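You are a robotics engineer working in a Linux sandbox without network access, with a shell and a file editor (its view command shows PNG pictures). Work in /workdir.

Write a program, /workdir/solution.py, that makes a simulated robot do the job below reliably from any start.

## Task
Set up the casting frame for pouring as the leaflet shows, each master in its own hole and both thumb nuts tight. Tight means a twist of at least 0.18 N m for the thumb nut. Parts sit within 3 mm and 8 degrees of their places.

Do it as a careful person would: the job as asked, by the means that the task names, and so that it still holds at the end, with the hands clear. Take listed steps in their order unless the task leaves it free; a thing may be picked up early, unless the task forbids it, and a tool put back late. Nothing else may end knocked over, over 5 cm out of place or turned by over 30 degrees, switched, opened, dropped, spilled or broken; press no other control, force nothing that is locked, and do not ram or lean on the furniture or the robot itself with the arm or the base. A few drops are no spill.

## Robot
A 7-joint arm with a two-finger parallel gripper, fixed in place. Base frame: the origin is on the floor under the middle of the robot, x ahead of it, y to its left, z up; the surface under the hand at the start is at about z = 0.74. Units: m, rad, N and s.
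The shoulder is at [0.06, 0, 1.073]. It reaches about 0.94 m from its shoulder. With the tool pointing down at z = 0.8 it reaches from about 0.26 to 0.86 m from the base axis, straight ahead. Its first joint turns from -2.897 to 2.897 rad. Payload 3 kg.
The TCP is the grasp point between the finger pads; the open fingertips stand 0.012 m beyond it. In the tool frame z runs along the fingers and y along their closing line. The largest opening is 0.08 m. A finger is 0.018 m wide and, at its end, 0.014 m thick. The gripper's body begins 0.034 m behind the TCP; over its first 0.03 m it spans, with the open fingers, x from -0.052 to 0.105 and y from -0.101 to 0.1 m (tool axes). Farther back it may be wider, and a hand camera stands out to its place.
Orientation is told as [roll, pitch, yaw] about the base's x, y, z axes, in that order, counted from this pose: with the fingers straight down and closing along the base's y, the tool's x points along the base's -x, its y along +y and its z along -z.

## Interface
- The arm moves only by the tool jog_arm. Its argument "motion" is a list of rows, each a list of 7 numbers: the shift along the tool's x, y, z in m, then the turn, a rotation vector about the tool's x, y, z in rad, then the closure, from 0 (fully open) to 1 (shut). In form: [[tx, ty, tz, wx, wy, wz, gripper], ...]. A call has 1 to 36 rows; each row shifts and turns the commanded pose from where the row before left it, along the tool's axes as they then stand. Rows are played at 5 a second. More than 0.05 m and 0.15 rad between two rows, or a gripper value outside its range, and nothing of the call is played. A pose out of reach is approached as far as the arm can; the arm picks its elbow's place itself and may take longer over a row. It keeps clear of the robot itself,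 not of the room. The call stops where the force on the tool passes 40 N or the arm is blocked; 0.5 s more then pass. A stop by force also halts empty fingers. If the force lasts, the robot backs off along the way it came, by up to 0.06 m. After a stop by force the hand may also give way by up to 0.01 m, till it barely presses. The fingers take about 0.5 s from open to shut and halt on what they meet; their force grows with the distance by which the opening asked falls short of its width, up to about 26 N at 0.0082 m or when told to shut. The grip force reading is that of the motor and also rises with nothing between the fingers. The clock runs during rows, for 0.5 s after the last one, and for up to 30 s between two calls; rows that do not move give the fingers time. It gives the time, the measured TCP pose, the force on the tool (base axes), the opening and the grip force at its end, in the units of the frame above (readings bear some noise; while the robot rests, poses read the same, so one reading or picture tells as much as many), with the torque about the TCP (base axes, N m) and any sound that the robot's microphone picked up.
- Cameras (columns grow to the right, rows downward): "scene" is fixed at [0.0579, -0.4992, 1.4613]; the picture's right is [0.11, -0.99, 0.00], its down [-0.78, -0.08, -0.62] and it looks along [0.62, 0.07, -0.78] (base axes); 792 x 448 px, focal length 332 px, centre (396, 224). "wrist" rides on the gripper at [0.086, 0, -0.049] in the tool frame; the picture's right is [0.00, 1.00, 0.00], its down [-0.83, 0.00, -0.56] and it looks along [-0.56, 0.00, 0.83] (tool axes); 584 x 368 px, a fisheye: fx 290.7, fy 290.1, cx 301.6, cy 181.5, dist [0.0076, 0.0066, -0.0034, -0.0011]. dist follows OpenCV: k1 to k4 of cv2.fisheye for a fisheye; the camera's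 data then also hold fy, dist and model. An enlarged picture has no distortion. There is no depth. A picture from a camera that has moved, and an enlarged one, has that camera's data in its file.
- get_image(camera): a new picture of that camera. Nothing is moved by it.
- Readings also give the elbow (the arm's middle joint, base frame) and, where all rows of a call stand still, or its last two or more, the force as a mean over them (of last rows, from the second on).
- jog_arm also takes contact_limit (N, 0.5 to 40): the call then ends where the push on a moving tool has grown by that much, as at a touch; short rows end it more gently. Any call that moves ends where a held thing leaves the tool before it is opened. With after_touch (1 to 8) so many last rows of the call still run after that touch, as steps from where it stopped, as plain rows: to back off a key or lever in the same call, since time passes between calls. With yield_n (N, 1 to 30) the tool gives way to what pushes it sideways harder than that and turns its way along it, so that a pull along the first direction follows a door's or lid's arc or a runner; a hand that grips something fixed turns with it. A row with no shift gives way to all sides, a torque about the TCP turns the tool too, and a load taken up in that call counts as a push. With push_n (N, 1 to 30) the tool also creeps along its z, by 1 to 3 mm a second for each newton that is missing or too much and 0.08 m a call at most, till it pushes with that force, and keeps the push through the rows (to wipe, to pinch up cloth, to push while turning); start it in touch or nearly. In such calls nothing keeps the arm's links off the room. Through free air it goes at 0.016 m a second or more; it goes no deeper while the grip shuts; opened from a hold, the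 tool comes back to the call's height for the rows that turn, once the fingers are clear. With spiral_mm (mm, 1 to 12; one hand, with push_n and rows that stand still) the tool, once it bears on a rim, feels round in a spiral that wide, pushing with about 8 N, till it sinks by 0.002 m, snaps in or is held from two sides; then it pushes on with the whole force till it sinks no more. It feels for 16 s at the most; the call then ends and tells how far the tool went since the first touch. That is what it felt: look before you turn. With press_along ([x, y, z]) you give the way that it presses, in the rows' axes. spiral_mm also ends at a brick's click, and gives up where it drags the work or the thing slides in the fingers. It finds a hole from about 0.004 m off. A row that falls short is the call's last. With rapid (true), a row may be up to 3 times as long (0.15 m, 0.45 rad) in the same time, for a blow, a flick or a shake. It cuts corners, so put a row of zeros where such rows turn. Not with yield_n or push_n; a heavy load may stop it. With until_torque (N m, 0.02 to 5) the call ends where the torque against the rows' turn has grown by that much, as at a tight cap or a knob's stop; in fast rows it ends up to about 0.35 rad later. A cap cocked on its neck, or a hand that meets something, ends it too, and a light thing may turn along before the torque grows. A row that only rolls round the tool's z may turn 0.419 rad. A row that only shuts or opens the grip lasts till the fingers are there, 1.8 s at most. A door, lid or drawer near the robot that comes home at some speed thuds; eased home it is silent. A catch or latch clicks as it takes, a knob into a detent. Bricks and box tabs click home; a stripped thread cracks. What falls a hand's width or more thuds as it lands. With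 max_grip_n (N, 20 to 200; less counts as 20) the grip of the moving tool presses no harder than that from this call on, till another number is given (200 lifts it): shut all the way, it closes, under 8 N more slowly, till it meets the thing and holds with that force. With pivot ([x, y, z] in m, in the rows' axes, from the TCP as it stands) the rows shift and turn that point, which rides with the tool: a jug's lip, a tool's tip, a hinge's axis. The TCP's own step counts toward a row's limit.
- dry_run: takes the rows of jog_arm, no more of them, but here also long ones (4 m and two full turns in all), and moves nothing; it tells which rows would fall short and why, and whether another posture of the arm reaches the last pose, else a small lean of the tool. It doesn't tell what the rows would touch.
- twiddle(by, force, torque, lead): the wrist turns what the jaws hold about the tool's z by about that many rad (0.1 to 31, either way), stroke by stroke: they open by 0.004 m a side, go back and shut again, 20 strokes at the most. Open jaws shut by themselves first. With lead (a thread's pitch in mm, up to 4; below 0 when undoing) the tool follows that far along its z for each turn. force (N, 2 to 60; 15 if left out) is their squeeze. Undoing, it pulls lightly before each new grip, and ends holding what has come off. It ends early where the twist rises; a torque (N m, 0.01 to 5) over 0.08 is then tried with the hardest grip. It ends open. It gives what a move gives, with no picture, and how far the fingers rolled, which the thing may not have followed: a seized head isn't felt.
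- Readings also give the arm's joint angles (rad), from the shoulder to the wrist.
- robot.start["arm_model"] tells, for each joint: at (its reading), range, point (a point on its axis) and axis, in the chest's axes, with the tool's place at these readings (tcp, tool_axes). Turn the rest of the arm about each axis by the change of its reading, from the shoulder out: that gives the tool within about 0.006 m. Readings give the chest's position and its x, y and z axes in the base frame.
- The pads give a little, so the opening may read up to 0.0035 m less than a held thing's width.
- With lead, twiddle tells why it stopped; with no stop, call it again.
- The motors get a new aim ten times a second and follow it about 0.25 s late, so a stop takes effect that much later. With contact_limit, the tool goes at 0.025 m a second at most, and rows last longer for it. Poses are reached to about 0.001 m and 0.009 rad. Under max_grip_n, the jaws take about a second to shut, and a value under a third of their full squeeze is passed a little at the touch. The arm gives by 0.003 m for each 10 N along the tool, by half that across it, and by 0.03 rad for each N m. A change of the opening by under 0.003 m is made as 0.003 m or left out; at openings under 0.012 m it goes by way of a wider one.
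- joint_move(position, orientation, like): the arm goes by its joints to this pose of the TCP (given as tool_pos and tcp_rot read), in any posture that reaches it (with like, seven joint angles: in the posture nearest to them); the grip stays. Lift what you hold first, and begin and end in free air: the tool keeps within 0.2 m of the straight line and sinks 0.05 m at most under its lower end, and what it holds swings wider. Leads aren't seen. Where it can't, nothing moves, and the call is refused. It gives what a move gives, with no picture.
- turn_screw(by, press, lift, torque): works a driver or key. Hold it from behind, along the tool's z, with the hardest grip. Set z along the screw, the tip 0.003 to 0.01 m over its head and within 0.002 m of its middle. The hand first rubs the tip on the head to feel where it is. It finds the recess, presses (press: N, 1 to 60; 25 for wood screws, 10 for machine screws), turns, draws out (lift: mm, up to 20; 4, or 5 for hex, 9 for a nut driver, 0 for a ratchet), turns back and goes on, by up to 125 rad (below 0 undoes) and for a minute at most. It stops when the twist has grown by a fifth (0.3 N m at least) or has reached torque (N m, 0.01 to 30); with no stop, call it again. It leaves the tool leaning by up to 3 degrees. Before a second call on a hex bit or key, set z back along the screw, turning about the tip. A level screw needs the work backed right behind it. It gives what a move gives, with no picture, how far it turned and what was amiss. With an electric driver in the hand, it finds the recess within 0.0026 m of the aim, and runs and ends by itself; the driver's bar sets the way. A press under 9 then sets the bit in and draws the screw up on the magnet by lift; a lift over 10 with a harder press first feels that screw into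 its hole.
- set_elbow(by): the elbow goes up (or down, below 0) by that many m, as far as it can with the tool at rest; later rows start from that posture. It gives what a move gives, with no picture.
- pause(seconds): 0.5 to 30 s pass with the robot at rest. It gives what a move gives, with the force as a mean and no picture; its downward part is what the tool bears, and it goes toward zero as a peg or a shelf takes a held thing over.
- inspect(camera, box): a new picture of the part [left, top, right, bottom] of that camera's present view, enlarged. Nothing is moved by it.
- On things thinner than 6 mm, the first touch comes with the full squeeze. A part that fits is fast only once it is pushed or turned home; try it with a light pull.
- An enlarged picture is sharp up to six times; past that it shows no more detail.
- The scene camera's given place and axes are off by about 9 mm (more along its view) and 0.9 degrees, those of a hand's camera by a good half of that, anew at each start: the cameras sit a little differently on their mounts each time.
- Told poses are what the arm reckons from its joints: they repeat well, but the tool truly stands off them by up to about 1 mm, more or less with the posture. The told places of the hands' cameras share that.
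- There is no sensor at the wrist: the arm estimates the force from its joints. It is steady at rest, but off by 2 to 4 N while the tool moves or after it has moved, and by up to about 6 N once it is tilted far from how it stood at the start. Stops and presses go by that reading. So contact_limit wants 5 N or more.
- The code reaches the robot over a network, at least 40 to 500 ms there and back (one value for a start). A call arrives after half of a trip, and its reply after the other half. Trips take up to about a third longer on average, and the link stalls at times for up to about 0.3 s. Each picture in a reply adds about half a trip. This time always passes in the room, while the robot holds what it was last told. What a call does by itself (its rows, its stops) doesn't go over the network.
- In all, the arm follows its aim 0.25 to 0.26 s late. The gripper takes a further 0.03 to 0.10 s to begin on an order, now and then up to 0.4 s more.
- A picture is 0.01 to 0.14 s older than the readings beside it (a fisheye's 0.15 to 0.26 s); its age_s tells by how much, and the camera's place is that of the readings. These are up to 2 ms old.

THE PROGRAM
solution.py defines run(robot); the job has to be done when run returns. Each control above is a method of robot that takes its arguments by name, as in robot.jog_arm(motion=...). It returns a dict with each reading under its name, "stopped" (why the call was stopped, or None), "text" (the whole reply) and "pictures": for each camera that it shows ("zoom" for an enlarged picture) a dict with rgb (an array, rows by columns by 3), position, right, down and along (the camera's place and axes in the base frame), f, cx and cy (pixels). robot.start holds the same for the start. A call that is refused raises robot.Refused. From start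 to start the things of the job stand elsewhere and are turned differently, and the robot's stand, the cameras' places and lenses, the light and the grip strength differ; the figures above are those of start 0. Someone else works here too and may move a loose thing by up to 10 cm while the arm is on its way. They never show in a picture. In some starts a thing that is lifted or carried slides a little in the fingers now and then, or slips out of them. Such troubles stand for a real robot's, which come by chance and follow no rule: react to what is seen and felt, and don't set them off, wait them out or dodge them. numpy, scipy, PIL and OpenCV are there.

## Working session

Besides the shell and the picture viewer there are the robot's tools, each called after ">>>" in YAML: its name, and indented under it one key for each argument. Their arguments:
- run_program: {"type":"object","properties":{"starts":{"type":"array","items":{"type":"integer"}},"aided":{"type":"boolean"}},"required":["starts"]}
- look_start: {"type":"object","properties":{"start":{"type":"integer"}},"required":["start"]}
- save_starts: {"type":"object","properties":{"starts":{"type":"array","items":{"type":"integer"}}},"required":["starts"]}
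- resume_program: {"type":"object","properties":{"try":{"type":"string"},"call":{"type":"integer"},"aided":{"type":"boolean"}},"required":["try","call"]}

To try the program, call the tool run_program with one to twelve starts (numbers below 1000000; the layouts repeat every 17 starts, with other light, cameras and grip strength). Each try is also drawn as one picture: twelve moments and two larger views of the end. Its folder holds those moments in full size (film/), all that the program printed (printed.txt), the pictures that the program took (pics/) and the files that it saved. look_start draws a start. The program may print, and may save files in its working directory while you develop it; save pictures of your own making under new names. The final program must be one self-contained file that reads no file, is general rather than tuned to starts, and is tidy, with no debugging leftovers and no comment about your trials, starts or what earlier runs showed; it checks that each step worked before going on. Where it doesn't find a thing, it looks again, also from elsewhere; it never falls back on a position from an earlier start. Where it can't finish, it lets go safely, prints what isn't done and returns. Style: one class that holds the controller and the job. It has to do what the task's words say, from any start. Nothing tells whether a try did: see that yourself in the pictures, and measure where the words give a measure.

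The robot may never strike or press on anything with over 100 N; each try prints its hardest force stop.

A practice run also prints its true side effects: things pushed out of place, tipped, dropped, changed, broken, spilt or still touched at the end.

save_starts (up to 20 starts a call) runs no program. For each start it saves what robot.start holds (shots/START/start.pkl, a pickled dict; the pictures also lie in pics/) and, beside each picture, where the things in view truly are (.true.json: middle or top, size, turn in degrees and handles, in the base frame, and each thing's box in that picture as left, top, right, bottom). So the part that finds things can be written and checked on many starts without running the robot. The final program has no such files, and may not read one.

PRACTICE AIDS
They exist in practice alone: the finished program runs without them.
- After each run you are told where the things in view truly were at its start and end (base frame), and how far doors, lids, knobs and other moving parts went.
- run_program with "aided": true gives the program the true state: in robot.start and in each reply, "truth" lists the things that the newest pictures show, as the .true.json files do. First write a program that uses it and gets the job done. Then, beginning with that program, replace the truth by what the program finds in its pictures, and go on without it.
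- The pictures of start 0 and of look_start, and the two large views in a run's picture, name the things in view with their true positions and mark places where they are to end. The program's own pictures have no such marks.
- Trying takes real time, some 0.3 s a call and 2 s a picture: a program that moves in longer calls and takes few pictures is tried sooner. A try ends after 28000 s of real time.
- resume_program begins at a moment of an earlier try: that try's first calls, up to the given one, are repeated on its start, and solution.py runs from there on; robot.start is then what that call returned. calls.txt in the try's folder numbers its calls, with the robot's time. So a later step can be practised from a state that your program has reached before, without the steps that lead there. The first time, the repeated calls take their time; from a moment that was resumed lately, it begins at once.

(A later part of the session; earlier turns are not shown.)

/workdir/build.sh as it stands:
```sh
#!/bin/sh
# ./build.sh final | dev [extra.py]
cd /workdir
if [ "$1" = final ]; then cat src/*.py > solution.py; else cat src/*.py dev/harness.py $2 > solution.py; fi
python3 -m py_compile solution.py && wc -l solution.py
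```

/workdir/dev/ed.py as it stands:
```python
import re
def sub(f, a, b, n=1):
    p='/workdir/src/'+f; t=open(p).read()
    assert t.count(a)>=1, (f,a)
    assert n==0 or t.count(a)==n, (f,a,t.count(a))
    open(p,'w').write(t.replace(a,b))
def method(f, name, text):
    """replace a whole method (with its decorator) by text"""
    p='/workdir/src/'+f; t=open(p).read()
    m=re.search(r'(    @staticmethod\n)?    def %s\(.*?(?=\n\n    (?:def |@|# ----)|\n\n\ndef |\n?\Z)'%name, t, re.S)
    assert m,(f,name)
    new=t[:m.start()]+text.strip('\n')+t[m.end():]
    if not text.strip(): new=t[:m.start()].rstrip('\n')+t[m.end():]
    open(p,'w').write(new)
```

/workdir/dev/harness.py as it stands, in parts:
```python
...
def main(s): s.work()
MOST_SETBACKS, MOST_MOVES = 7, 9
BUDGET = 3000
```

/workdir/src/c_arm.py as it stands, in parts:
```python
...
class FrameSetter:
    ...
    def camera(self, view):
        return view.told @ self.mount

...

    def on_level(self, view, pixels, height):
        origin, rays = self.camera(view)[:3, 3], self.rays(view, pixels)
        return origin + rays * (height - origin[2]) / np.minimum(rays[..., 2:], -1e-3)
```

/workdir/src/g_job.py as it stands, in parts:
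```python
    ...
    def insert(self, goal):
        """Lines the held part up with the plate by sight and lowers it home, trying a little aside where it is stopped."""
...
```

```bash
cd /workdir; python3 - <<'E'
import sys; sys.path.insert(0,'/workdir/dev')
from ed import *
sub('c_arm.py','''
    def on_level(self, view, pixels, height):
        origin, rays = self.camera(view)[:3, 3], self.rays(view, pixels)
        return origin + rays * (height - origin[2]) / np.minimum(rays[..., 2:], -1e-3)
''','')
E
sed -i 's/^MOST_SETBACKS, MOST_MOVES = 7, 9/MOST_SETBACKS, MOST_MOVES = 12, 12/; s/^BUDGET = 3000/BUDGET = 4500/' dev/harness.py; tail -3 src/c_arm.py; ./build.sh dev
```

```text
            flat = flat * np.tan(np.minimum(angle, 1.5)) / bent
        local = np.concatenate([flat, np.ones_like(flat[..., :1])], -1)
        return local / norm(local)[..., None] @ self.camera(view)[:3, :3].T
1959 solution.py
```

>>> run_program:
  starts: [353,1005,1010,1004]
  aided: false

```text
start 353: the program ran to its end; ended at 2045 s after 1101 calls; force stops 0; side effects: none; picture: runs/027_start353/film.png
truly, at the start (base frame, m): casting plate middle [0.676, -0.02, 0.794], turned 1.0 degrees; locating cone middle [0.417, -0.141, 0.754], turned -150.0 degrees; owl master middle [0.476, -0.336, 0.77], turned -102.0 degrees; cat master middle [0.606, -0.159, 0.768], turned 109.0 degrees; rabbit master middle [0.691, -0.141, 0.767], turned -4.0 degrees; penguin master middle [0.5, -0.225, 0.767], turned -172.0 degrees; mushroom master middle [0.775, -0.15, 0.765], turned -152.0 degrees; pawn master middle [0.509, -0.007, 0.769], turned 36.0 degrees; locating cone middle [0.694, -0.184, 0.754], turned 125.0 degrees; long wall middle [0.712, 0.268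, 0.782], turned -94.0 degrees; short wall middle [0.616, 0.274, 0.782], turned -94.0 degrees; long wall middle [0.76, 0.265, 0.782], turned -94.0 degrees; short wall middle [0.664, 0.271, 0.782], turned -94.0 degrees; clamp bar middle [0.805, -0.389, 0.746], turned 49.0 degrees; thumb nut middle [0.525, -0.149, 0.747], turned 13.0 degrees; thumb nut middle [0.777, -0.218, 0.747], turned -70.0 degrees
truly, at the end (base frame, m): casting plate middle [0.675, -0.019, 0.794], turned 1.0 degrees; locating cone middle [0.622, -0.04, 0.764], turned -25.0 degrees; owl master middle [0.657, -0.041, 0.779], turned 0.0 degrees; cat master middle [0.695, -0.038, 0.777], turned 2.0 degrees; rabbit master middle [0.729, -0.036, 0.776], turned 0.0 degrees; penguin master middle [0.621, 0.0, 0.777], turned 0.0 degrees; mushroom master middle [0.657, 0.0, 0.774], turned 2.0 degrees; pawn master middle [0.693, 0.001, 0.779], turned 35.0 degrees; locating cone middle [0.729, 0.002, 0.764], turned -154.0 degrees; long wall middle [0.676, -0.064, 0.785], turned -179.0 degrees; short wall middle [0.754, -0.017, 0.785], turned -89.0 degrees; long wall middle [0.674, 0.026, 0.785], turned -179.0 degrees; short wall middle [0.596, -0.021, 0.785], turned -89.0 degrees; clamp bar middle [0.676, -0.019, 0.827], turned 1.0 degrees; thumb nut middle [0.781, -0.017, 0.84], turned -28.0 degrees; thumb nut middle [0.569, -0.021, 0.84], turned -111.0 degrees
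Trying again: the penguin slipped out of the fingers.
Trying again: the cone has been moved.
The casting frame is set up.

start 1005: the program ran to its end; ended at 1464 s after 828 calls; force stops 0; side effects: none; picture: runs/027_start1005/film.png
truly, at the start (base frame, m): casting plate middle [0.754, -0.118, 0.794], turned 0.0 degrees; locating cone middle [0.465, -0.407, 0.754], turned -129.0 degrees; owl master middle [0.513, -0.228, 0.77], turned 154.0 degrees; cat master middle [0.583, -0.457, 0.768], turned -13.0 degrees; rabbit master middle [0.764, -0.38, 0.767], turned 102.0 degrees; penguin master middle [0.49, -0.044, 0.767], turned -159.0 degrees; mushroom master middle [0.677, -0.465, 0.765], turned -29.0 degrees; pawn master middle [0.557, -0.1, 0.769], turned 117.0 degrees; locating cone middle [0.868, -0.227, 0.754], turned -2.0 degrees; long wall middle [0.691, 0.286, 0.782], turned -85.0 degrees; short wall middle [0.595, 0.278, 0.782], turned -85.0 degrees; long wall middle [0.739, 0.29, 0.782], turned -85.0 degrees; short wall middle [0.643, 0.282, 0.782], turned -85.0 degrees; clamp bar middle [0.803, -0.419, 0.746], turned -98.0 degrees; thumb nut middle [0.767, -0.002, 0.747], turned -49.0 degrees; thumb nut middle [0.574, 0.028, 0.747], turned -119.0 degrees
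truly, at the end (base frame, m): casting plate middle [0.729, -0.118, 0.794], turned 0.0 degrees; locating cone middle [0.697, -0.159, 0.766], turned -53.0 degrees; owl master middle [0.513, -0.228, 0.77], turned 154.0 degrees; cat master middle [0.583, -0.457, 0.768], turned -13.0 degrees; rabbit master middle [0.764, -0.38, 0.767], turned 102.0 degrees; penguin master middle [0.675, -0.097, 0.777], turned 1.0 degrees; mushroom master middle [0.712, -0.098, 0.774], turned 0.0 degrees; pawn master middle [0.747, -0.098, 0.779], turned 133.0 degrees; locating cone middle [0.783, -0.097, 0.764], turned -18.0 degrees; long wall middle [0.691, 0.286, 0.782], turned -85.0 degrees; short wall middle [0.595, 0.278, 0.782], turned -85.0 degrees; long wall middle [0.739, 0.29, 0.782], turned -85.0 degrees; short wall middle [0.643, 0.282, 0.782], turned -85.0 degrees; clamp bar middle [0.803, -0.419, 0.746], turned -98.0 degrees; thumb nut middle [0.767, -0.002, 0.747], turned -49.0 degrees; thumb nut middle [0.574, 0.028, 0.747], turned -119.0 degrees
Trying again: the cone slipped out of the fingers.
Trying again: the mushroom slipped out of the fingers.
Trying again: the cone is not where it was.
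Trying again: the cone is not where it was.
Trying again: the cone is not where it was.
Trying again: the cone is not where it was.
Trying again: the cone is not where it was.
Trying again: the cone is not where it was.
Trying again: the cone is not where it was.
Trying again: the cone is not where it was.
Trying again: the cone is not where it was.
Trying again: the cone is not where it was.
Stopped, since there were too many setbacks. Not done: placing the cone, placing the rabbit, placing the owl, placing the cat, placing the long wall, placing the long wall, placing the short wall, placing the short wall, placing the clamp bar, placing the thumb nut, placing the thumb nut, tightening the nuts.

start 1010: the program ran to its end; ended at 2867 s after 1542 calls; force stops 0; side effects: none; picture: runs/027_start1010/film.png
truly, at the start (base frame, m): casting plate middle [0.656, -0.209, 0.794], turned -94.0 degrees; locating cone middle [0.449, -0.32, 0.754], turned 143.0 degrees; owl master middle [0.437, -0.472, 0.77], turned -94.0 degrees; cat master middle [0.468, -0.194, 0.768], turned -139.0 degrees; rabbit master middle [0.808, -0.281, 0.767], turned -177.0 degrees; penguin master middle [0.721, -0.371, 0.767], turned -4.0 degrees; mushroom master middle [0.668, -0.6, 0.752], turned -73.0 degrees; pawn master middle [0.799, -0.13, 0.769], turned -44.0 degrees; locating cone middle [0.805, -0.383, 0.754], turned 156.0 degrees; long wall middle [0.689, 0.101, 0.782], turned -125.0 degrees; short wall middle [0.61, 0.157, 0.782], turned -125.0 degrees; long wall middle [0.728, 0.073, 0.782], turned -125.0 degrees; short wall middle [0.649, 0.129, 0.782], turned -125.0 degrees; clamp bar middle [0.734, -0.531, 0.746], turned -105.0 degrees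; thumb nut middle [0.803, -0.214, 0.747], turned 35.0 degrees; thumb nut middle [0.532, -0.242, 0.747], turned -161.0 degrees
truly, at the end (base frame, m): casting plate middle [0.656, -0.209, 0.794], turned -94.0 degrees; locating cone middle [0.64, -0.153, 0.764], turned 179.0 degrees; owl master middle [0.636, -0.189, 0.779], turned -93.0 degrees; cat master middle [0.635, -0.227, 0.777], turned -95.0 degrees; rabbit master middle [0.634, -0.262, 0.776], turned -94.0 degrees; penguin master middle [0.68, -0.156, 0.777], turned -95.0 degrees; mushroom master middle [0.677, -0.193, 0.774], turned -92.0 degrees; pawn master middle [0.674, -0.228, 0.779], turned 7.0 degrees; long wall middle [0.611, -0.205, 0.785], turned 86.0 degrees; short wall middle [0.65, -0.287, 0.785], turned 176.0 degrees; long wall middle [0.701, -0.211, 0.785], turned -94.0 degrees; short wall middle [0.662, -0.129, 0.785], turned 176.0 degrees; clamp bar middle [0.656, -0.209, 0.827], turned -94.0 degrees; thumb nut middle [0.803, -0.214, 0.747], turned 39.0 degrees; thumb nut middle [0.42, -0.337, 0.747], turned 159.0 degrees; casting frame leaflet middle [0.96, -0.256, 0.873], turned -94.0 degrees
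Trying again: the cone has been moved.
Trying again: the cone does not sit in the fingers as it should.
Trying again: the hand has no room with the cone as it is held.
Trying again: the cone is not between the fingers as it should be.
Trying again: the cone is not where it was.
Trying again: the hand has no room with the cone as it is held.
Trying again: the cone does not sit in the fingers as it should.
Trying again: the cone does not sit in the fingers as it should.
Trying again: the owl slipped out of the fingers.
Trying again: the cat slipped out of the fingers.
Trying again: the short wall is not where it was.
Trying again: the thumb nut slipped out of the fingers.
Stopped, since there were too many setbacks. Not done: placing the thumb nut, placing the thumb nut, tightening the nuts.

start 1004: the program ran to its end; ended at 2002 s after 825 calls; force stops 0; side effects: none; picture: runs/027_start1004/film.png
truly, at the start (base frame, m): casting plate middle [0.633, -0.095, 0.794], turned -99.0 degrees; locating cone middle [0.805, -0.371, 0.754], turned 82.0 degrees; owl master middle [0.424, -0.35, 0.77], turned -140.0 degrees; cat master middle [0.779, -0.215, 0.768], turned -67.0 degrees; rabbit master middle [0.502, -0.34, 0.767], turned 150.0 degrees; penguin master middle [0.806, -0.48, 0.767], turned -4.0 degrees; mushroom master middle [0.672, -0.432, 0.759], turned 54.0 degrees; pawn master middle [0.76, -0.052, 0.769], turned 38.0 degrees; locating cone middle [0.517, -0.26, 0.754], turned 29.0 degrees; long wall middle [0.678, 0.182, 0.782], turned -84.0 degrees; short wall middle [0.583, 0.173, 0.782], turned -84.0 degrees; long wall middle [0.726, 0.187, 0.782], turned -84.0 degrees; short wall middle [0.631, 0.177, 0.782], turned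 -84.0 degrees; clamp bar middle [0.717, -0.371, 0.746], turned -94.0 degrees; thumb nut middle [0.477, -0.083, 0.747], turned 176.0 degrees; thumb nut middle [0.454, 0.018, 0.747], turned -88.0 degrees
truly, at the end (base frame, m): casting plate middle [0.632, -0.093, 0.794], turned -99.0 degrees; locating cone middle [0.621, -0.037, 0.764], turned 108.0 degrees; owl master middle [0.614, -0.072, 0.779], turned -99.0 degrees; cat master middle [0.61, -0.11, 0.777], turned -100.0 degrees; rabbit master middle [0.606, -0.144, 0.776], turned -101.0 degrees; penguin master middle [0.661, -0.043, 0.777], turned -100.0 degrees; mushroom master middle [0.654, -0.08, 0.774], turned -95.0 degrees; pawn master middle [0.649, -0.114, 0.779], turned 83.0 degrees; long wall middle [0.676, -0.101, 0.785], turned -99.0 degrees; short wall middle [0.645, -0.016, 0.785], turned 171.0 degrees; long wall middle [0.588, -0.086, 0.785], turned -99.0 degrees; short wall middle [0.619, -0.171, 0.785], turned 171.0 degrees; clamp bar middle [0.632, -0.094, 0.827], turned 81.0 degrees; thumb nut middle [0.615, -0.198, 0.84], turned 93.0 degrees; thumb nut middle [0.649, 0.011, 0.84], turned -113.0 degrees; wall holder middle [0.655, 0.18, 0.75], turned -84.0 degrees
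The casting frame is set up.
```

```bash
cd /workdir; cut -c1-200 runs/027_start1005/log.txt | grep -v " lower False\| fit v\|fit_plate\|empty_hand" | head -150
```

```text
  35.7 #20  calibrate True n7 mount [1.2 3.7 1.7] [ 0.2 -0.7 -1.5] plate [754.6 -115.1 739.0 y0.4 t0.0]
  62.5 #40  spot_parts v10 missing [] tilted []
  62.5 #40  ===== cone move 0 0 real 104
 103.1 #47       ! jog_arm stopped in row 10: the force on the tool changed by as much  force: [-0.3, -0.4, -1.3] wrist_torque: [0.1, 0.15, 0.02] width: 0.0
 106.2 #49  rake [669.0 -116.1 823.0 y0.6 t0.0] pull [-36.4  -0.4   0. ] force [-0.1, 0.0, -1.3]
 127.0 #61  fit_anew v23 [465.5 -405.7 739.4 y4.3 t0.0] 0.92
 127.0 #61  plan_placing at [-0.  -0.  21.6] pitch 0 w 19.7 goal [783.3 -94.6 749.0 y45.4 t0.0]
 142.0 #71  pick width 18.9 force [0.4, 2.1, -0.5] [ 0.8  0.  21.3] [ 0.1 -0.  30. ]
 146.6 #72       ! jog_arm stopped in row 20: the held thing left the tool; the command force: [-0.3, -0.6, -0.8] wrist_torque: [0.04, 0.1, 0.06] width: 0.0 heard: thud
 146.6 #72  SETBACK in travel the cone slipped out of the fingers
 172.7 #94  spot_parts v27 missing [] tilted ['cone[688.1 -163.6 758.3 y122.5 t41.9]', 'clamp bar[803.4 -417.6 737.5 y82.1 t7.5]']
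 172.7 #94  ===== cone move 1 0 real 214
 214.5 #100  fit_anew v37 [868.7 -224.4 739.4 y16.9 t0.0] 0.86
 214.5 #100  plan_placing at [-3.8 -0.  23.8] pitch 24 w 19.7 goal [781.7 -95.5 749.0 y0.4 t0.0]
 228.8 #110  pick width 18.5 force [-0.5, 0.5, -1.7] [ 6.  -0.  23.2] [-0.1 24.2  0.3]
 232.6 #112  measure_held [ 6.2  0.8 22.8] [ 0.8 25.4  0.2]
 238.9 #118  measure_held [ 6.   0.6 22.9] [ 0.2 23.8  0.4]
 243.9 #122       ! jog_arm stopped in row 8: the force on the tool changed by as much a force: [-8.5, 2.2, 8.8] wrist_torque: [0.1, 0.12, -0.15] width: 0.0185
 244.7 #123  rise 10.1
 247.1 #126  measure_held [ 6.   0.4 22.9] [-0.1 24.1  0.4]
 252.0 #130       ! jog_arm stopped in row 8: the force on the tool changed by as much a force: [0.7, 0.3, -1.2] wrist_torque: [-0.09, -0.08, -0.03] width: 0.0185
 252.7 #131  rise 9.3
 255.1 #134  measure_held [ 5.9  0.4 23. ] [-0.1 23.2  0.4]
 260.8 #138       ! jog_arm stopped in row 12: the force on the tool changed by as much  force: [-0.2, 0.2, 0.2] wrist_torque: [0.0, -0.21, -0.15] width: 0.0185
 260.8 #138  insert [-0.1 0.0 0.3 y-0.0 t0.3]
 266.7 #142  ===== cone move 2 0 real 287
 278.0 #148  fit_anew v49 [783.2 -94.5 749.7 y1.7 t1.1] 0.87
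 278.0 #148  is_home True [-0.6 0.3 0.7 y0.0 t1.1]
 278.0 #148  ===== mushroom move 0 1 real 295
 290.1 #154  fit_anew v52 [677.4 -462.4 739.3 y-29.6 t0.1] 0.86
 290.1 #154  plan_placing at [ 0.1  0.  46.3] pitch 0 w 26.0 goal [711.8 -95.2 749.0 y0.4 t0.0]
 306.6 #164  pick width 24.4 force [0.6, 1.1, 0.2] [-0.3 -0.  46. ] [ 0.  -0.2  0.2]
 311.1 #166  measure_held [-0.  -1.6 46. ] [-2.7 -0.4  2.6]
 317.5 #172  measure_held [ 0.  -1.6 45.9] [-2.7 -0.4  2.5]
 320.0 #175       ! jog_arm stopped in row 4: the held thing left the tool; the commande force: [1.2, 0.8, -0.7] wrist_torque: [-0.09, 0.06, -0.01] width: 0.0
 320.0 #175  SETBACK in lower the mushroom slipped out of the fingers
 347.1 #197  spot_parts v60 missing [] tilted ['mushroom[726.9 -162.7 764.1 y-75.3 t87.4]', 'cone[686.4 -163.4 760.2 y120.3 t59.9]', 'clamp bar[802.2 -418.0 738.2 y82.4 t7.7]']
 347.1 #197  ===== review
 374.9 #203  is_home True [-0.2 -0.0 0.2 y-0.0 t0.5]
 374.9 #203  review []
 374.9 #203  ===== mushroom move 1 1 real 388
 383.8 #209  fit_anew v73 [727.9 -162.3 763.2 y-70.9 t83.8] 0.83
 383.8 #209  plan_parking mushroom at [-2.  -1.6 42.1] pitch 76 w 25.9 goal [472.0 -362.0 739.0 y-165.0 t0.0]
 407.1 #220  pick width 23.8 force [0.2, 0.4, -1.3] [-40.6  -0.2  12.5] [-90.8 -30.8 115.8]
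 416.0 #223  measure_held [-41.1   0.3  11.9] [-91.3 -31.  115.6]
 422.4 #227       ! jog_arm stopped in row 8: the force on the tool changed by as much a force: [0.7, 0.8, -2.5] wrist_torque: [-0.67, 0.29, -0.06] width: 0.0238
 428.5 #231  set_down 
 428.5 #231  ===== mushroom move 2 1 real 434
 439.7 #237  fit_anew v78 [472.1 -361.9 739.4 y-162.0 t0.1] 0.79
 439.7 #237  plan_placing at [ 0.   0.2 43.4] pitch 0 w 26.0 goal [711.2 -95.2 749.0 y0.4 t0.0]
 453.4 #247  pick width 24.1 force [-0.3, 0.9, -1.3] [ 0.7  0.  42.8] [ -0.1   0.2 -75. ]
 460.0 #249  measure_held [ 0.8  0.3 42.5] [ -0.2   0.1 -74.9]
 466.5 #255  measure_held [ 0.8  0.3 42.5] [ -0.3   0.2 -74.7]
 472.1 #259       ! jog_arm stopped in row 12: the force on the tool changed by as much  force: [-0.9, -0.3, 1.1] wrist_torque: [0.02, 0.12, -0.13] width: 0.0241
 472.1 #259  insert [0.2 0.1 -0.1 y0.2 t0.2]
 477.9 #263  ===== mushroom move 3 1 real 477
 486.6 #269  fit_anew v86 [711.2 -95.1 749.4 y-1.0 t0.9] 0.84
 486.6 #269  is_home True [0.1 -0.2 0.4 y-1.3 t0.9]
 486.6 #269  ===== penguin move 0 2 real 485
 496.1 #275  fit_anew v89 [489.8 -41.9 739.3 y-158.5 t0.0] 0.92
 496.1 #275  plan_placing at [-2.2  0.9 27.3] pitch 0 w 25.9 goal [675.1 -95.1 749.0 y0.3 t0.0]
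 512.0 #285  pick width 24.8 force [-0.5, 0.0, -0.3] [ 2.9  0.3 27.8] [   0.1    0.2 -164.7]
 518.4 #287  measure_held [ 3.1  0.6 27.6] [   0.3    1.1 -164. ]
 524.9 #293  measure_held [ 3.   0.6 27.6] [   0.6    1.  -164.3]
 529.5 #297       ! jog_arm stopped in row 7: the force on the tool changed by as much a force: [-2.7, 1.7, 3.6] wrist_torque: [-0.1, 0.13, -0.06] width: 0.0248
 530.3 #298  rise 9.9
 532.7 #301  measure_held [ 2.8  0.6 27.6] [   1.2    1.  -164.2]
 538.2 #305       ! jog_arm stopped in row 11: the force on the tool changed by as much  force: [0.1, 0.6, -0.5] wrist_torque: [-0.05, 0.12, 0.03] width: 0.0248
 538.2 #305  insert [0.4 -0.4 0.2 y0.1 t0.1]
 544.0 #309  ===== penguin move 1 2 real 537
 555.3 #315  fit_anew v99 [675.4 -95.4 749.5 y0.7 t0.3] 0.90
 555.3 #315  is_home True [0.7 0.2 0.5 y0.4 t0.3]
 555.3 #315  ===== pawn move 0 3 real 546
 565.2 #321  fit_anew v102 [557.3 -98.0 739.2 y14.5 t0.1] 0.83
 565.2 #321  plan_placing at [ 0.1 -0.  56.2] pitch 0 w 13.9 goal [746.7 -95.2 749.0 y30.3 t0.0]
 579.5 #331  pick width 13.9 force [0.0, 0.5, -0.4] [-1.1  0.1 56. ] [-0.  -0.4 15.3]
 582.7 #333  measure_held [-1.1  0.  56. ] [-0.4 -0.2 15.7]
 589.0 #339  measure_held [-0.9  0.1 55.9] [-0.4  0.  15.8]
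 595.2 #343       ! jog_arm stopped in row 13: the force on the tool changed by as much  force: [-0.6, 2.3, 1.1] wrist_torque: [-0.21, 0.06, 0.07] width: 0.0139
 595.2 #343  insert [-0.0 -0.3 -0.1 y-0.0 t0.2]
 600.5 #347  ===== pawn move 1 3 real 582
 609.6 #353  fit_anew v110 [747.0 -95.3 749.1 y-4.2 t0.1] 0.95
 609.6 #353  is_home True [-0.2 -0.6 0.1 y0.0 t0.1]
 609.6 #353  ===== cone move 0 4 real 589
 618.9 #359  fit_anew v113 [686.9 -163.2 760.3 y122.4 t58.2] 0.48
 618.9 #359  SETBACK in advance the cone is not where it was
 644.3 #381  spot_parts v116 missing [] tilted ['cone[624.5 -177.3 744.0 y-108.7 t34.5]', 'clamp bar[802.7 -418.1 737.9 y82.7 t8.0]']
 644.3 #381  ===== review
 667.6 #387  is_home True [-1.0 -0.5 1.8 y0.0 t0.8]
 667.6 #387  is_home True [-0.2 -0.8 1.0 y1.1 t0.6]
 667.6 #387  is_home True [0.0 -0.9 1.0 y-0.3 t0.4]
 667.6 #387  is_home True [-0.4 -1.0 0.7 y0.0 t0.4]
 667.6 #387  review []
 667.6 #387  ===== cone move 1 4 real 640
 677.2 #393  fit_anew v129 [624.9 -176.5 743.2 y-107.4 t33.0] 0.32
 677.2 #393  SETBACK in advance the cone is not where it was
 702.2 #415  spot_parts v132 missing [] tilted ['cone[697.1 -78.5 788.3 y-39.6 t77.1]', 'clamp bar[803.0 -418.0 737.5 y82.4 t6.9]']
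 702.2 #415  ===== review
 725.6 #421  is_home True [-0.3 -0.1 0.7 y-0.0 t0.8]
 725.6 #421  is_home True [-0.2 -0.1 0.4 y-0.2 t0.8]
 725.6 #421  is_home True [0.1 -0.1 0.4 y0.3 t0.3]
 725.6 #421  is_home True [-0.1 -0.2 0.0 y0.0 t0.3]
 725.6 #421  review []
 725.6 #421  ===== cone move 2 4 real 690
 734.2 #427  fit_anew v145 [695.6 -79.0 745.2 y-4.9 t32.8] 0.25
 734.2 #427  SETBACK in advance the cone is not where it was
 759.8 #449  spot_parts v148 missing [] tilted ['cone[706.9 -154.1 756.8 y36.3 t97.5]', 'clamp bar[802.8 -418.4 737.6 y82.3 t7.5]']
 759.8 #449  ===== review
 781.8 #455  is_home True [0.0 -0.0 -0.1 y-0.0 t0.6]
 781.8 #455  is_home True [0.0 -0.1 -0.1 y-0.6 t0.7]
 781.8 #455  is_home True [0.1 -0.1 -0.0 y-0.0 t0.4]
 781.8 #455  is_home True [0.0 -0.2 -0.5 y0.0 t0.1]
 781.8 #455  review []
 781.8 #455  ===== cone move 3 4 real 741
 790.9 #461  fit_anew v161 [713.8 -165.4 731.6 y-4.9 t11.8] 0.38
 790.9 #461  SETBACK in advance the cone is not where it was
 815.8 #483  spot_parts v164 missing ['cone'] tilted []
 849.5 #503  spot_parts v164 missing [] tilted ['cone[696.3 -157.8 781.9 y-8.0 t169.1]']
 849.5 #503  ===== review
 874.2 #509  is_home True [-0.1 -0.1 0.1 y0.0 t0.5]
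 874.2 #509  is_home True [-0.1 -0.1 0.1 y-1.1 t0.8]
 874.2 #509  is_home True [0.2 -0.1 0.1 y0.1 t0.3]
 874.2 #509  is_home True [-0.0 -0.3 -0.3 y0.0 t0.2]
 874.2 #509  review []
 874.2 #509  ===== cone move 4 4 real 826
 882.9 #515  fit_anew v187 [697.2 -158.7 752.1 y9.2 t10.7] 0.43
 882.9 #515  SETBACK in advance the cone is not where it was
 907.9 #537  spot_parts v190 missing ['cone'] tilted ['clamp bar[801.8 -417.7 738.7 y82.4 t7.6]']
 944.2 #557  spot_parts v190 missing ['cone'] tilted []
 984.8 #577  spot_parts v190 missing [] tilted ['cone[683.0 -166.1 780.3 y127.5 t110.0]']
 984.8 #577  ===== review
1006.1 #578  travel miss [-1.3  0.9 -2.8] [0.108, 0.52, -0.297, 1.693, 0.271, 1.023, 0.866]
1012.7 #583  is_home True [-0.4 -0.1 0.8 y0.0 t0.6]
1012.7 #583  is_home True [-0.2 -0.1 0.5 y-0.9 t0.7]
1012.7 #583  is_home True [0.1 -0.1 0.3 y0.2 t0.4]
1012.7 #583  is_home True [-0.2 -0.3 0.2 y0.0 t0.3]
1012.7 #583  review []
1012.7 #583  ===== cone move 5 4 real 958
1021.3 #589  fit_anew v223 [696.8 -158.1 752.7 y-20.1 t10.8] 0.43
1021.3 #589  SETBACK in advance the cone is not where it was
1046.6 #611  spot_parts v226 missing [] tilted ['cone[724.8 -176.1 754.9 y-142.6 t99.1]']
1046.6 #611  ===== review
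1070.3 #617  is_home True [-0.1 0.2 0.1 y-0.0 t0.5]
1070.3 #617  is_home True [-0.0 -0.0 -0.0 y-0.2 t0.7]
1070.3 #617  is_home True [0.1 -0.1 0.1 y0.2 t0.3]
1070.3 #617  is_home True [0.0 -0.2 -0.4 y-0.0 t0.1]
1070.3 #617  review []
1070.3 #617  ===== cone move 6 4 real 1009
1079.5 #623  fit_anew v239 [700.0 -162.9 757.0 y84.0 t25.9] 0.27
1079.5 #623  SETBACK in advance the cone is not where it was
```

```bash
cd /workdir/dev; python3 sh.py 027_start1005 3 584 113 114 115 187 188 189 223 224 225; cat sh.py
```

```text
# sh.py run cols size n... : pictures with the believed poses drawn in
from off import *
a=sys.argv[1:]; ims=[]
for n in a[3:]:
    s,v=L(a[0],int(n)); im=np.ascontiguousarray(v.rgb[...,::-1])
    for p in s.parts:
        T=v.tool@s.in_hand if p is s.held else p.pose
        if T is not None: draw(s,v,p.kind,T,(0,255,255) if p is not s.held else (255,0,255),im)
    im=np.ascontiguousarray(im[::-1,::-1]); cv2.putText(im,f'{n} {v.tag}',(5,25),0,0.9,(255,255,255),2); ims.append(im)
mont(ims,'../m.png',int(a[1]),False,int(a[2]) or None)
```

View /workdir/m.png

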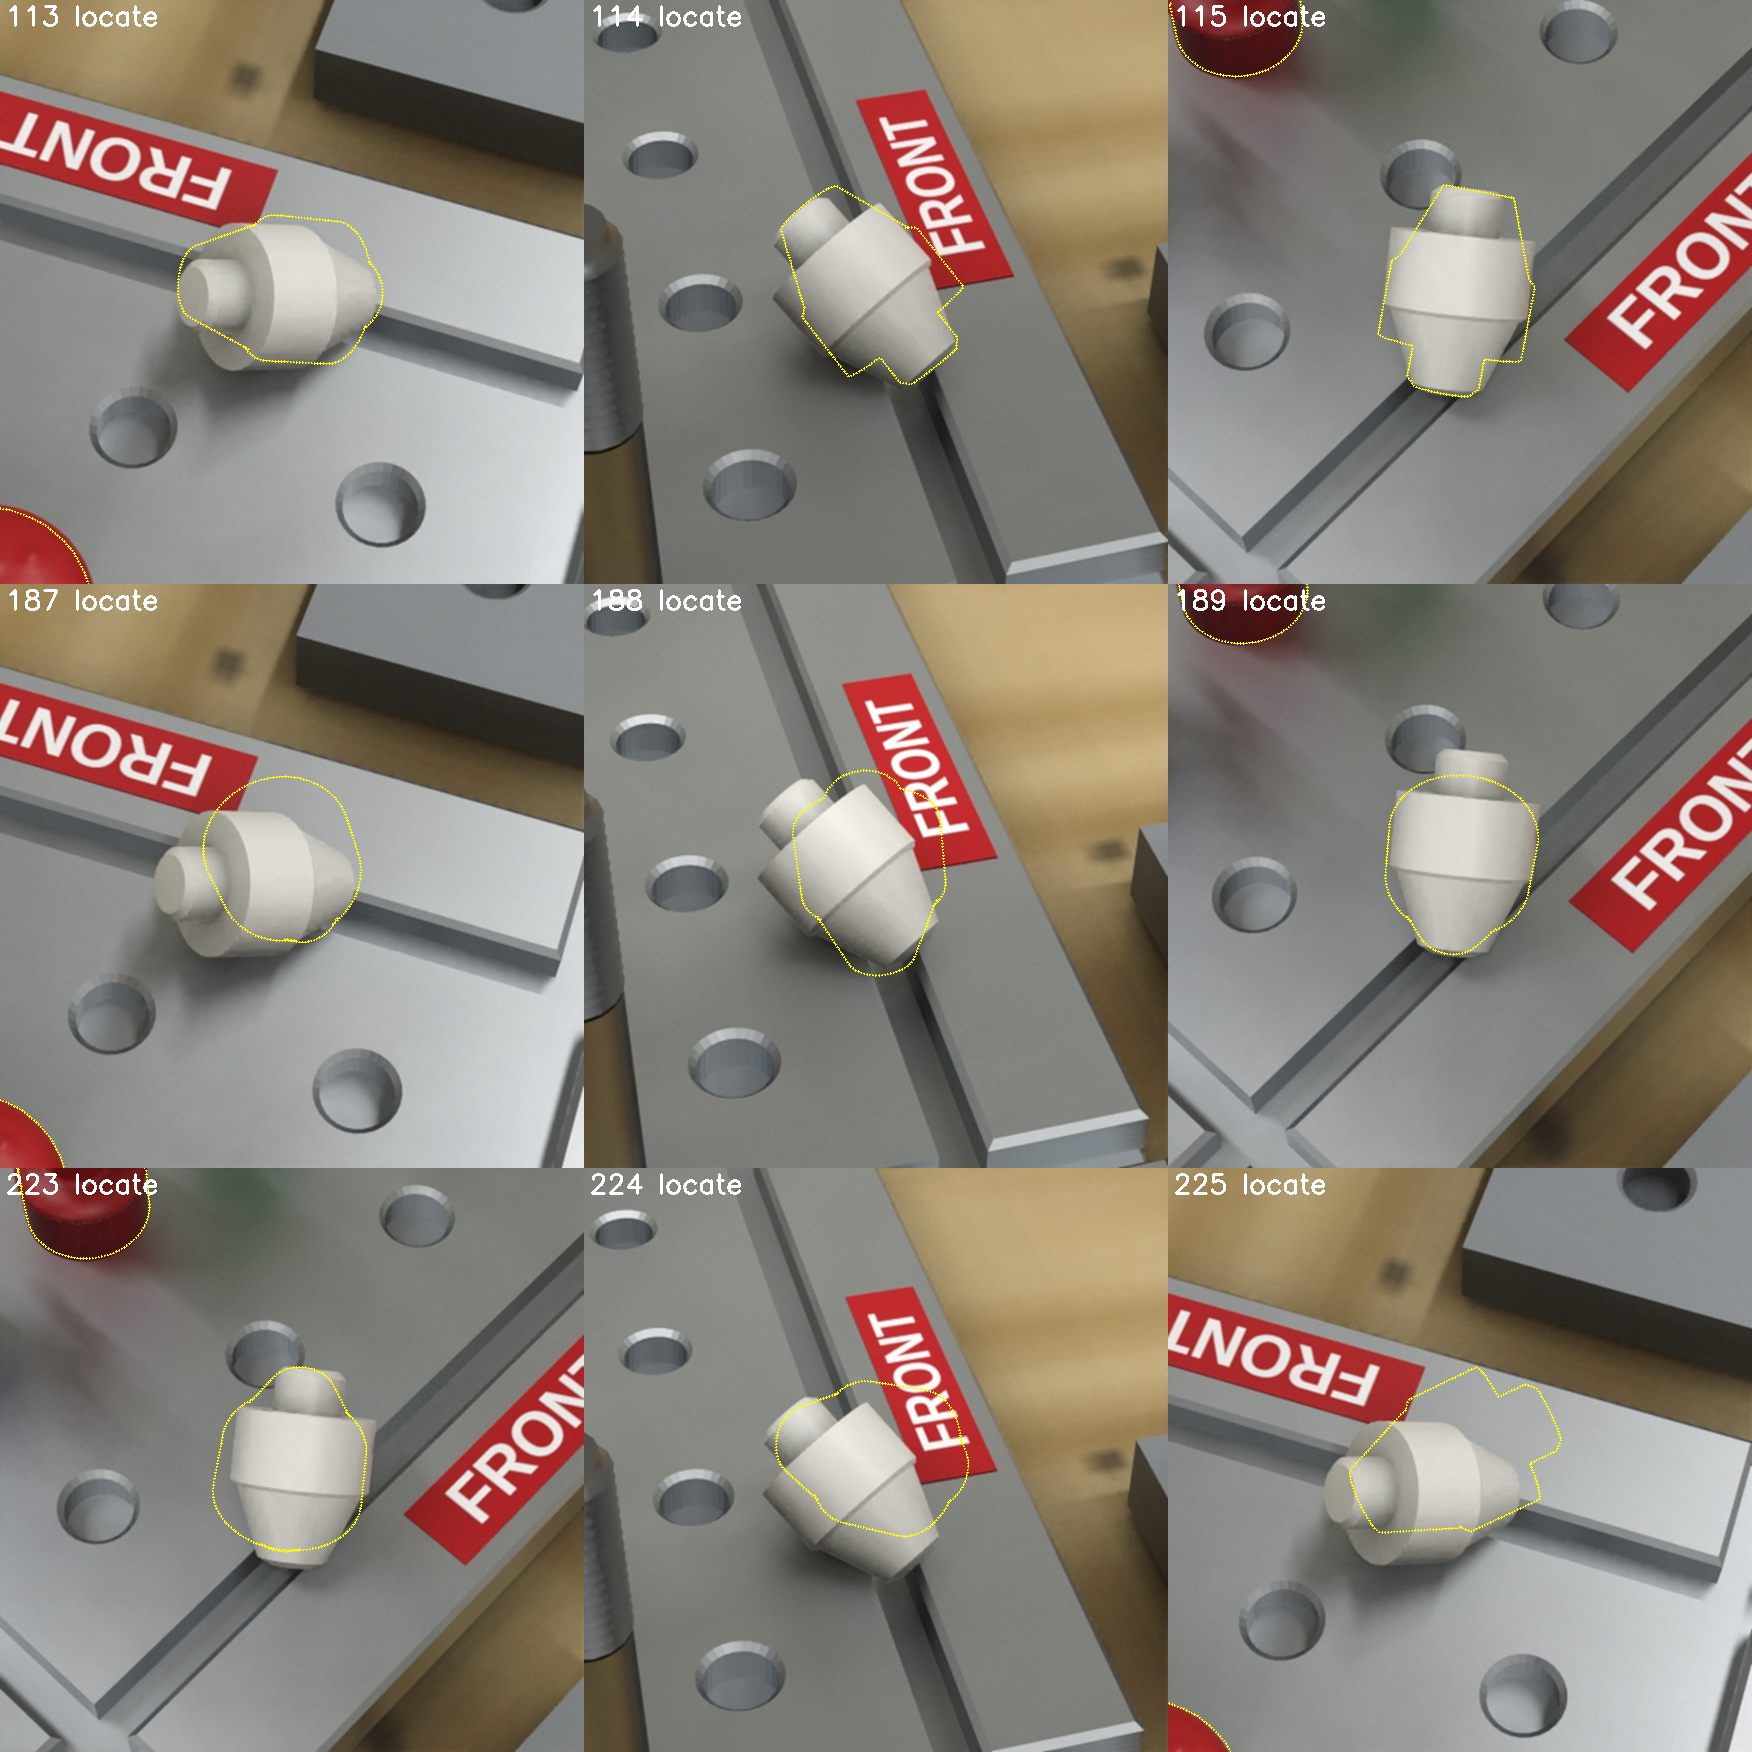

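```bash
cd /workdir; cut -c1-170 runs/027_start1010/log.txt | grep -v " lower False\|fit_plate\|empty_hand\|is_home True\|review" | sed 's/the force on the tool changed by as much.*force:/F/; s/wrist_torque.*width/w/' | head -120
```

```text
  41.1 #22  calibrate True n8 mount [-7.5  0.5 -5.1] [-5.7 -5.   2.7] plate [656.6 -209.4 739.5 y-94.1 t0.0]
  69.7 #42  spot_parts v11 missing [] tilted ['cone[449.9 -325.8 746.6 y-177.6 t27.9]', 'mushroom[691.7 -603.9 751.1 y83.5 t87.6]', 'rabbit[813.8 -284.1 740.2 y-168.0 t21
  69.7 #42  ===== cone move 0 0 real 116
 110.5 #48  fit_anew v21 [449.9 -320.8 739.8 y40.1 t0.0] 0.90
 110.5 #48  plan_placing at [-0.  -0.  21.6] pitch 0 w 19.7 goal [672.0 -265.1 749.5 y86.1 t0.0]
 117.5 #51  fit v24 0.00 moved [-0.2 -0.3 -0.0 y0.0 t0.0]
 117.5 #51  SETBACK in pick the cone has been moved
 144.9 #73  spot_parts v25 missing [] tilted ['mushroom[692.0 -602.3 750.6 y49.7 t87.1]', 'cone[549.4 -284.0 755.5 y-66.7 t110.8]', 'rabbit[813.8 -283.9 740.3 y-166.4 t20
 144.9 #73  ===== cone move 1 0 real 203
 187.0 #79  fit_anew v35 [806.0 -383.5 739.9 y-6.9 t0.0] 0.91
 187.0 #79  plan_placing at [-3.3  1.9 23.8] pitch 24 w 19.7 goal [672.4 -264.8 749.5 y-18.8 t0.0]
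 193.5 #82  fit v38 0.67 moved [-0.0 -0.1 -0.0 y0.0 t0.0]
 203.2 #89  pick width 18.5 force [-1.4, 0.5, -0.1] [ 6.  -0.  23.2] [ 6.1 23.3 29.5]
 206.7 #91  fit v39 0.30 moved [0.1 0.1 0.2 y-0.4 t0.6]
 206.7 #91  fit v39 0.16 moved [-5.4 5.0 -0.1 y0.4 t5.1]
 206.7 #91  fit v39 0.27 moved [-2.1 6.0 11.8 y1.2 t9.9]
 206.7 #91  SETBACK in measure_held the cone does not sit in the fingers as it should
 208.8 #92  plan_parking cone at [-4.1  2.3 25.5] pitch 24 w 20.5 goal [404.0 -334.0 739.5 y-0.0 t0.0]
 220.6 #98       ! jog_arm stopped in row 9: F [-0.2, 0.6, 0.2] w: 0.0185
 226.8 #102  set_down 
 251.8 #123  spot_parts v40 missing [] tilted ['cone[549.6 -284.2 755.9 y-74.0 t114.6]', 'mushroom[692.0 -602.4 750.3 y-81.9 t86.2]', 'rabbit[813.8 -284.4 742.3 y-135.1 t
 251.8 #123  ===== cone move 2 0 real 317
 292.8 #129  fit_anew v50 [549.8 -283.8 756.4 y-73.9 t115.9] 0.91
 292.8 #129  plan_parking cone at [ 2.6  8.4 13.1] pitch 69 w 19.7 goal [365.4 -597.1 741.3 y42.1 t35.0]
 302.8 #132  fit v53 0.92 moved [-0.1 -0.1 -0.2 y0.0 t0.1]
 312.5 #139  pick width 18.8 force [-0.6, -0.5, -0.1] [ 9.3 -0.  12.7] [63.3 46.9 92.4]
 318.8 #141  fit v54 0.39 moved [0.1 -0.4 0.3 y-0.2 t1.5]
 318.8 #141  fit v54 0.18 moved [5.3 13.6 9.6 y0.5 t6.2]
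 318.8 #141  fit v54 0.39 moved [8.5 17.6 2.1 y1.4 t14.7]
 318.8 #141  measure_held [ 8.9  0.2 13. ] [62.2 45.6 92.5]
 326.6 #146       ! jog_arm stopped in row 8: F [-0.2, 0.4, 0.7] w: 0.0188
 335.8 #151  set_down 
 335.8 #151  ===== cone move 3 0 real 375
 347.0 #157  fit_anew v55 [370.0 -604.2 756.2 y42.9 t115.6] 0.92
 347.0 #157  plan_parking cone at [-2.5  6.9 15.5] pitch 90 w 19.7 goal [330.5 -518.8 742.4 y153.4 t35.0]
 368.6 #161  fit v58 0.91 moved [-0.2 -0.3 -0.4 y0.2 t0.3]
 378.9 #168  pick width 18.8 force [-0.4, 0.2, 1.8] [-16.  -0.   7.] [ 83.8 -58.7 -83.8]
 390.2 #171  fit v59 0.96 moved [0.1 -0.8 0.9 y0.3 t2.5]
 390.2 #171  measure_held [-15.1   0.1   7.8] [ 81.4 -57.3 -85. ]
 398.5 #176       ! jog_arm stopped in row 9: F [-1.5, -0.1, 2.0] w: 0.0188
 408.4 #181  set_down 
 408.4 #181  ===== cone move 4 0 real 441
 419.1 #187  fit_anew v60 [333.6 -513.1 753.0 y177.0 t97.0] 0.51
 419.1 #187  plan_parking cone at [ 0.8  9.3 15.5] pitch 90 w 19.7 goal [376.1 -634.2 742.4 y-60.9 t35.0]
 432.0 #190  fit v63 0.62 moved [0.4 0.0 0.2 y0.0 t0.0]
 442.0 #197  pick width 18.8 force [-0.4, 1.8, -0.1] [-15.2   0.1   9.9] [ 65.8 -71.3 -65.5]
 449.5 #199  fit v64 0.69 moved [-0.2 -0.7 1.1 y0.3 t2.0]
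 449.5 #199  fit v64 0.92 moved [0.2 1.4 0.8 y5.7 t11.6]
 449.5 #199  fit v64 0.93 moved [0.5 4.9 5.4 y0.5 t12.5]
 449.5 #199  measure_held [-14.4   0.1   8.5] [ 68.1 -83.9 -56.9]
 449.5 #199  SETBACK in set_down the hand has no room with the cone as it is held
 452.4 #200  plan_parking cone at [ 2.8 12.9 12. ] pitch 101 w 20.8 goal [374.1 -597.9 742.6 y-28.1 t46.8]
 464.5 #206       ! jog_arm stopped in row 8: F [-0.8, 0.7, 2.0] w: 0.0188
 470.9 #210  set_down 
 499.0 #231  spot_parts v65 missing [] tilted ['cone[356.0 -625.2 744.5 y157.3 t51.6]', 'mushroom[692.4 -601.9 749.9 y-80.9 t86.6]', 'cone[403.3 -332.7 767.3 y3.1 t180.0]
 499.0 #231  ===== cone move 5 0 real 549
 539.2 #237  fit_anew v75 [367.1 -608.0 756.0 y-35.9 t114.8] 0.83
 539.2 #237  plan_parking cone at [-1.6  9.3 10.9] pitch 83 w 19.7 goal [333.0 -519.5 741.3 y-178.2 t35.0]
 559.4 #240  fit v78 0.89 moved [-0.3 0.0 0.3 y-0.1 t0.1]
 568.9 #247  pick width 18.8 force [-0.1, 0.8, 0.4] [-9.8  0.1 11.2] [ 71.  -59.1 -80.1]
 576.5 #249  fit v79 0.95 moved [-0.1 -0.1 0.5 y-0.0 t1.0]
 576.5 #249  measure_held [-9.3  0.2 11.2] [ 70.2 -58.5 -80.7]
 584.2 #254       ! jog_arm stopped in row 7: F [-2.9, -1.2, 1.0] w: 0.0188
 593.6 #259  set_down 
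 593.6 #259  ===== cone move 6 0 real 612
 604.6 #265  fit_anew v80 [331.1 -513.1 754.5 y-164.8 t100.1] 0.57
 604.6 #265  plan_parking cone at [ 0.   8.8 18.9] pitch 69 w 19.7 goal [477.2 235.6 739.9 y60.0 t12.0]
 613.0 #268  fit v83 0.72 moved [-0.1 0.5 3.8 y-0.0 t0.1]
 623.0 #275  pick width 18.5 force [-0.6, -0.4, 0.5] [-14.7  -0.   14.9] [ 53.1 -53.5 -78.1]
 633.7 #278  fit v84 0.76 moved [0.1 0.2 -0.2 y0.0 t1.3]
 633.7 #278  fit v84 0.65 moved [3.1 -2.9 12.8 y3.6 t23.9]
 633.7 #278  fit v84 0.65 moved [-2.6 -7.1 8.6 y-2.6 t37.9]
 633.7 #278  measure_held [-15.   -0.2  14.8] [ 52.4 -54.6 -78.8]
 640.8 #283       ! jog_arm stopped in row 4: F [1.3, 0.2, 0.8] w: 0.0185
 649.6 #288  set_down 
 649.6 #288  ===== cone move 7 0 real 650
 659.9 #292       ! joint_move  force: [0.2, 0.6, 0.6] w: 0.0406 joint angles: [0.552, -0.049, -0.075, 2.456, -0.129, 0.792, -0.944]
 659.9 #292  change_posture 
 667.5 #298  fit_anew v85 [495.8 227.2 741.8 y-4.4 t40.7] 0.57
 667.5 #298  plan_placing at [ 0.3  3.3 22.2] pitch 27 w 19.7 goal [671.8 -265.1 749.5 y-94.2 t0.0]
 674.9 #301  fit v88 0.49 moved [0.2 -0.7 0.5 y0.0 t0.0]
 684.8 #308  SETBACK in pick the cone is not between the fingers as it should be
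 715.2 #330  spot_parts v89 missing [] tilted ['cone[405.5 -334.9 743.4 y4.2 t14.7]', 'mushroom[692.1 -602.8 750.5 y-84.0 t88.0]', 'cone[620.9 32.2 746.4 y3.7 t9.6]', 'ra
 715.2 #330  ===== cone move 8 0 real 721
 753.1 #336  fit_anew v99 [404.0 -333.4 739.8 y4.1 t0.0] 0.92
 753.1 #336  plan_placing at [ 0.  -0.  21.6] pitch 0 w 19.7 goal [671.7 -264.7 749.5 y26.0 t0.0]
 758.0 #339  fit v102 0.88 moved [-0.2 0.2 0.0 y0.0 t0.0]
 768.2 #346  pick width 18.8 force [-1.0, 0.6, 1.3] [-0.2  0.1 21.7] [ 0.3 -0.4 -0.1]
 772.6 #348  fit v103 0.85 moved [1.2 0.3 -0.3 y0.1 t2.5]
 772.6 #348  fit v103 0.68 moved [13.8 1.1 -14.0 y1.6 t6.0]
 772.6 #348  fit v103 0.57 moved [6.5 2.6 -4.4 y-3.9 t20.0]
 772.6 #348  measure_held [-1.4  0.3 22. ] [ 0.4 -2.9 -0. ]
 779.6 #354  fit v105 0.89 moved [1.1 0.4 -0.3 y-0.1 t2.4]
 779.6 #354  measure_held [-1.3  0.4 21.9] [ 0.6 -2.7 -0.2]
 785.8 #358       ! jog_arm stopped in row 13: F [-0.2, 1.8, 2.0] w: 0.0188
 785.8 #358  insert [0.4 0.1 -0.3 y0.0 t0.2]
 791.8 #362  ===== cone move 9 0 real 768
 800.9 #368  fit_anew v107 [672.8 -264.9 749.8 y-92.8 t0.9] 0.84
 800.9 #368  ===== mushroom move 0 1 real 775
 813.9 #374  fit_anew v110 [692.3 -601.5 749.1 y-70.7 t84.7] 0.88
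 813.9 #374  plan_parking mushroom at [ 5.8  2.1 45.7] pitch 55 w 26.0 goal [368.0 -602.0 739.5 y-0.0 t0.0]
 819.8 #377  fit v113 0.89 moved [-0.1 0.0 0.1 y0.0 t0.2]
 829.7 #384  pick width 24.1 force [-0.9, 1.0, 0.2] [-32.9   0.3  31.5] [ 10.2 -54.2 -18.6]
 835.5 #386  fit v114 0.99 moved [0.0 -1.0 -0.4 y-0.1 t1.5]
 835.5 #386  measure_held [-33.1  -0.6  32. ] [  8.8 -54.4 -19.4]
 843.4 #391       ! jog_arm stopped in row 8: F [-1.7, 0.9, 0.9] w: 0.0241
 849.2 #395  set_down 
 849.2 #395  ===== mushroom move 1 1 real 807
 860.0 #401  fit_anew v115 [368.5 -602.1 739.6 y-2.0 t0.2] 0.86
 860.0 #401  plan_placing at [-0.1 -0.1 43.4] pitch 0 w 26.0 goal [677.5 -193.0 749.5 y-94.2 t0.0]
 869.6 #404  fit v118 0.80 moved [-0.2 0.3 -0.0 y0.1 t0.1]
 879.9 #411  pick width 24.1 force [0.0, 1.2, -0.3] [ 0.3 -0.1 43.1] [ -0.2   0.2 -45.1]
 885.0 #413  fit v119 0.87 moved [-0.2 -0.2 0.3 y-0.6 t0.3]
 885.0 #413  measure_held [ 0.5 -0.1 42.8] [ -0.4  -0.1 -45.7]
 891.9 #419  fit v121 0.90 moved [-0.1 -0.2 0.2 y-0.2 t0.3]
 891.9 #419  measure_held [ 0.5 -0.1 42.9] [ -0.4   0.  -45.3]
 898.3 #423       ! jog_arm stopped in row 13: F [0.0, 0.8, 0.1] w: 0.0241
 898.3 #423  insert [0.4 0.4 -0.0 y0.3 t0.1]
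 904.3 #427  ===== mushroom move 2 1 real 847
 913.4 #433  fit_anew v123 [678.0 -192.9 749.6 y-91.9 t1.1] 0.89
```

```bash
cd /workdir/dev; python3 sh.py 027_start1010 4 440 38 39 53 54 59 60 61 62 80 83 84 85 86 87 88 103
```

```text
(no output)
```

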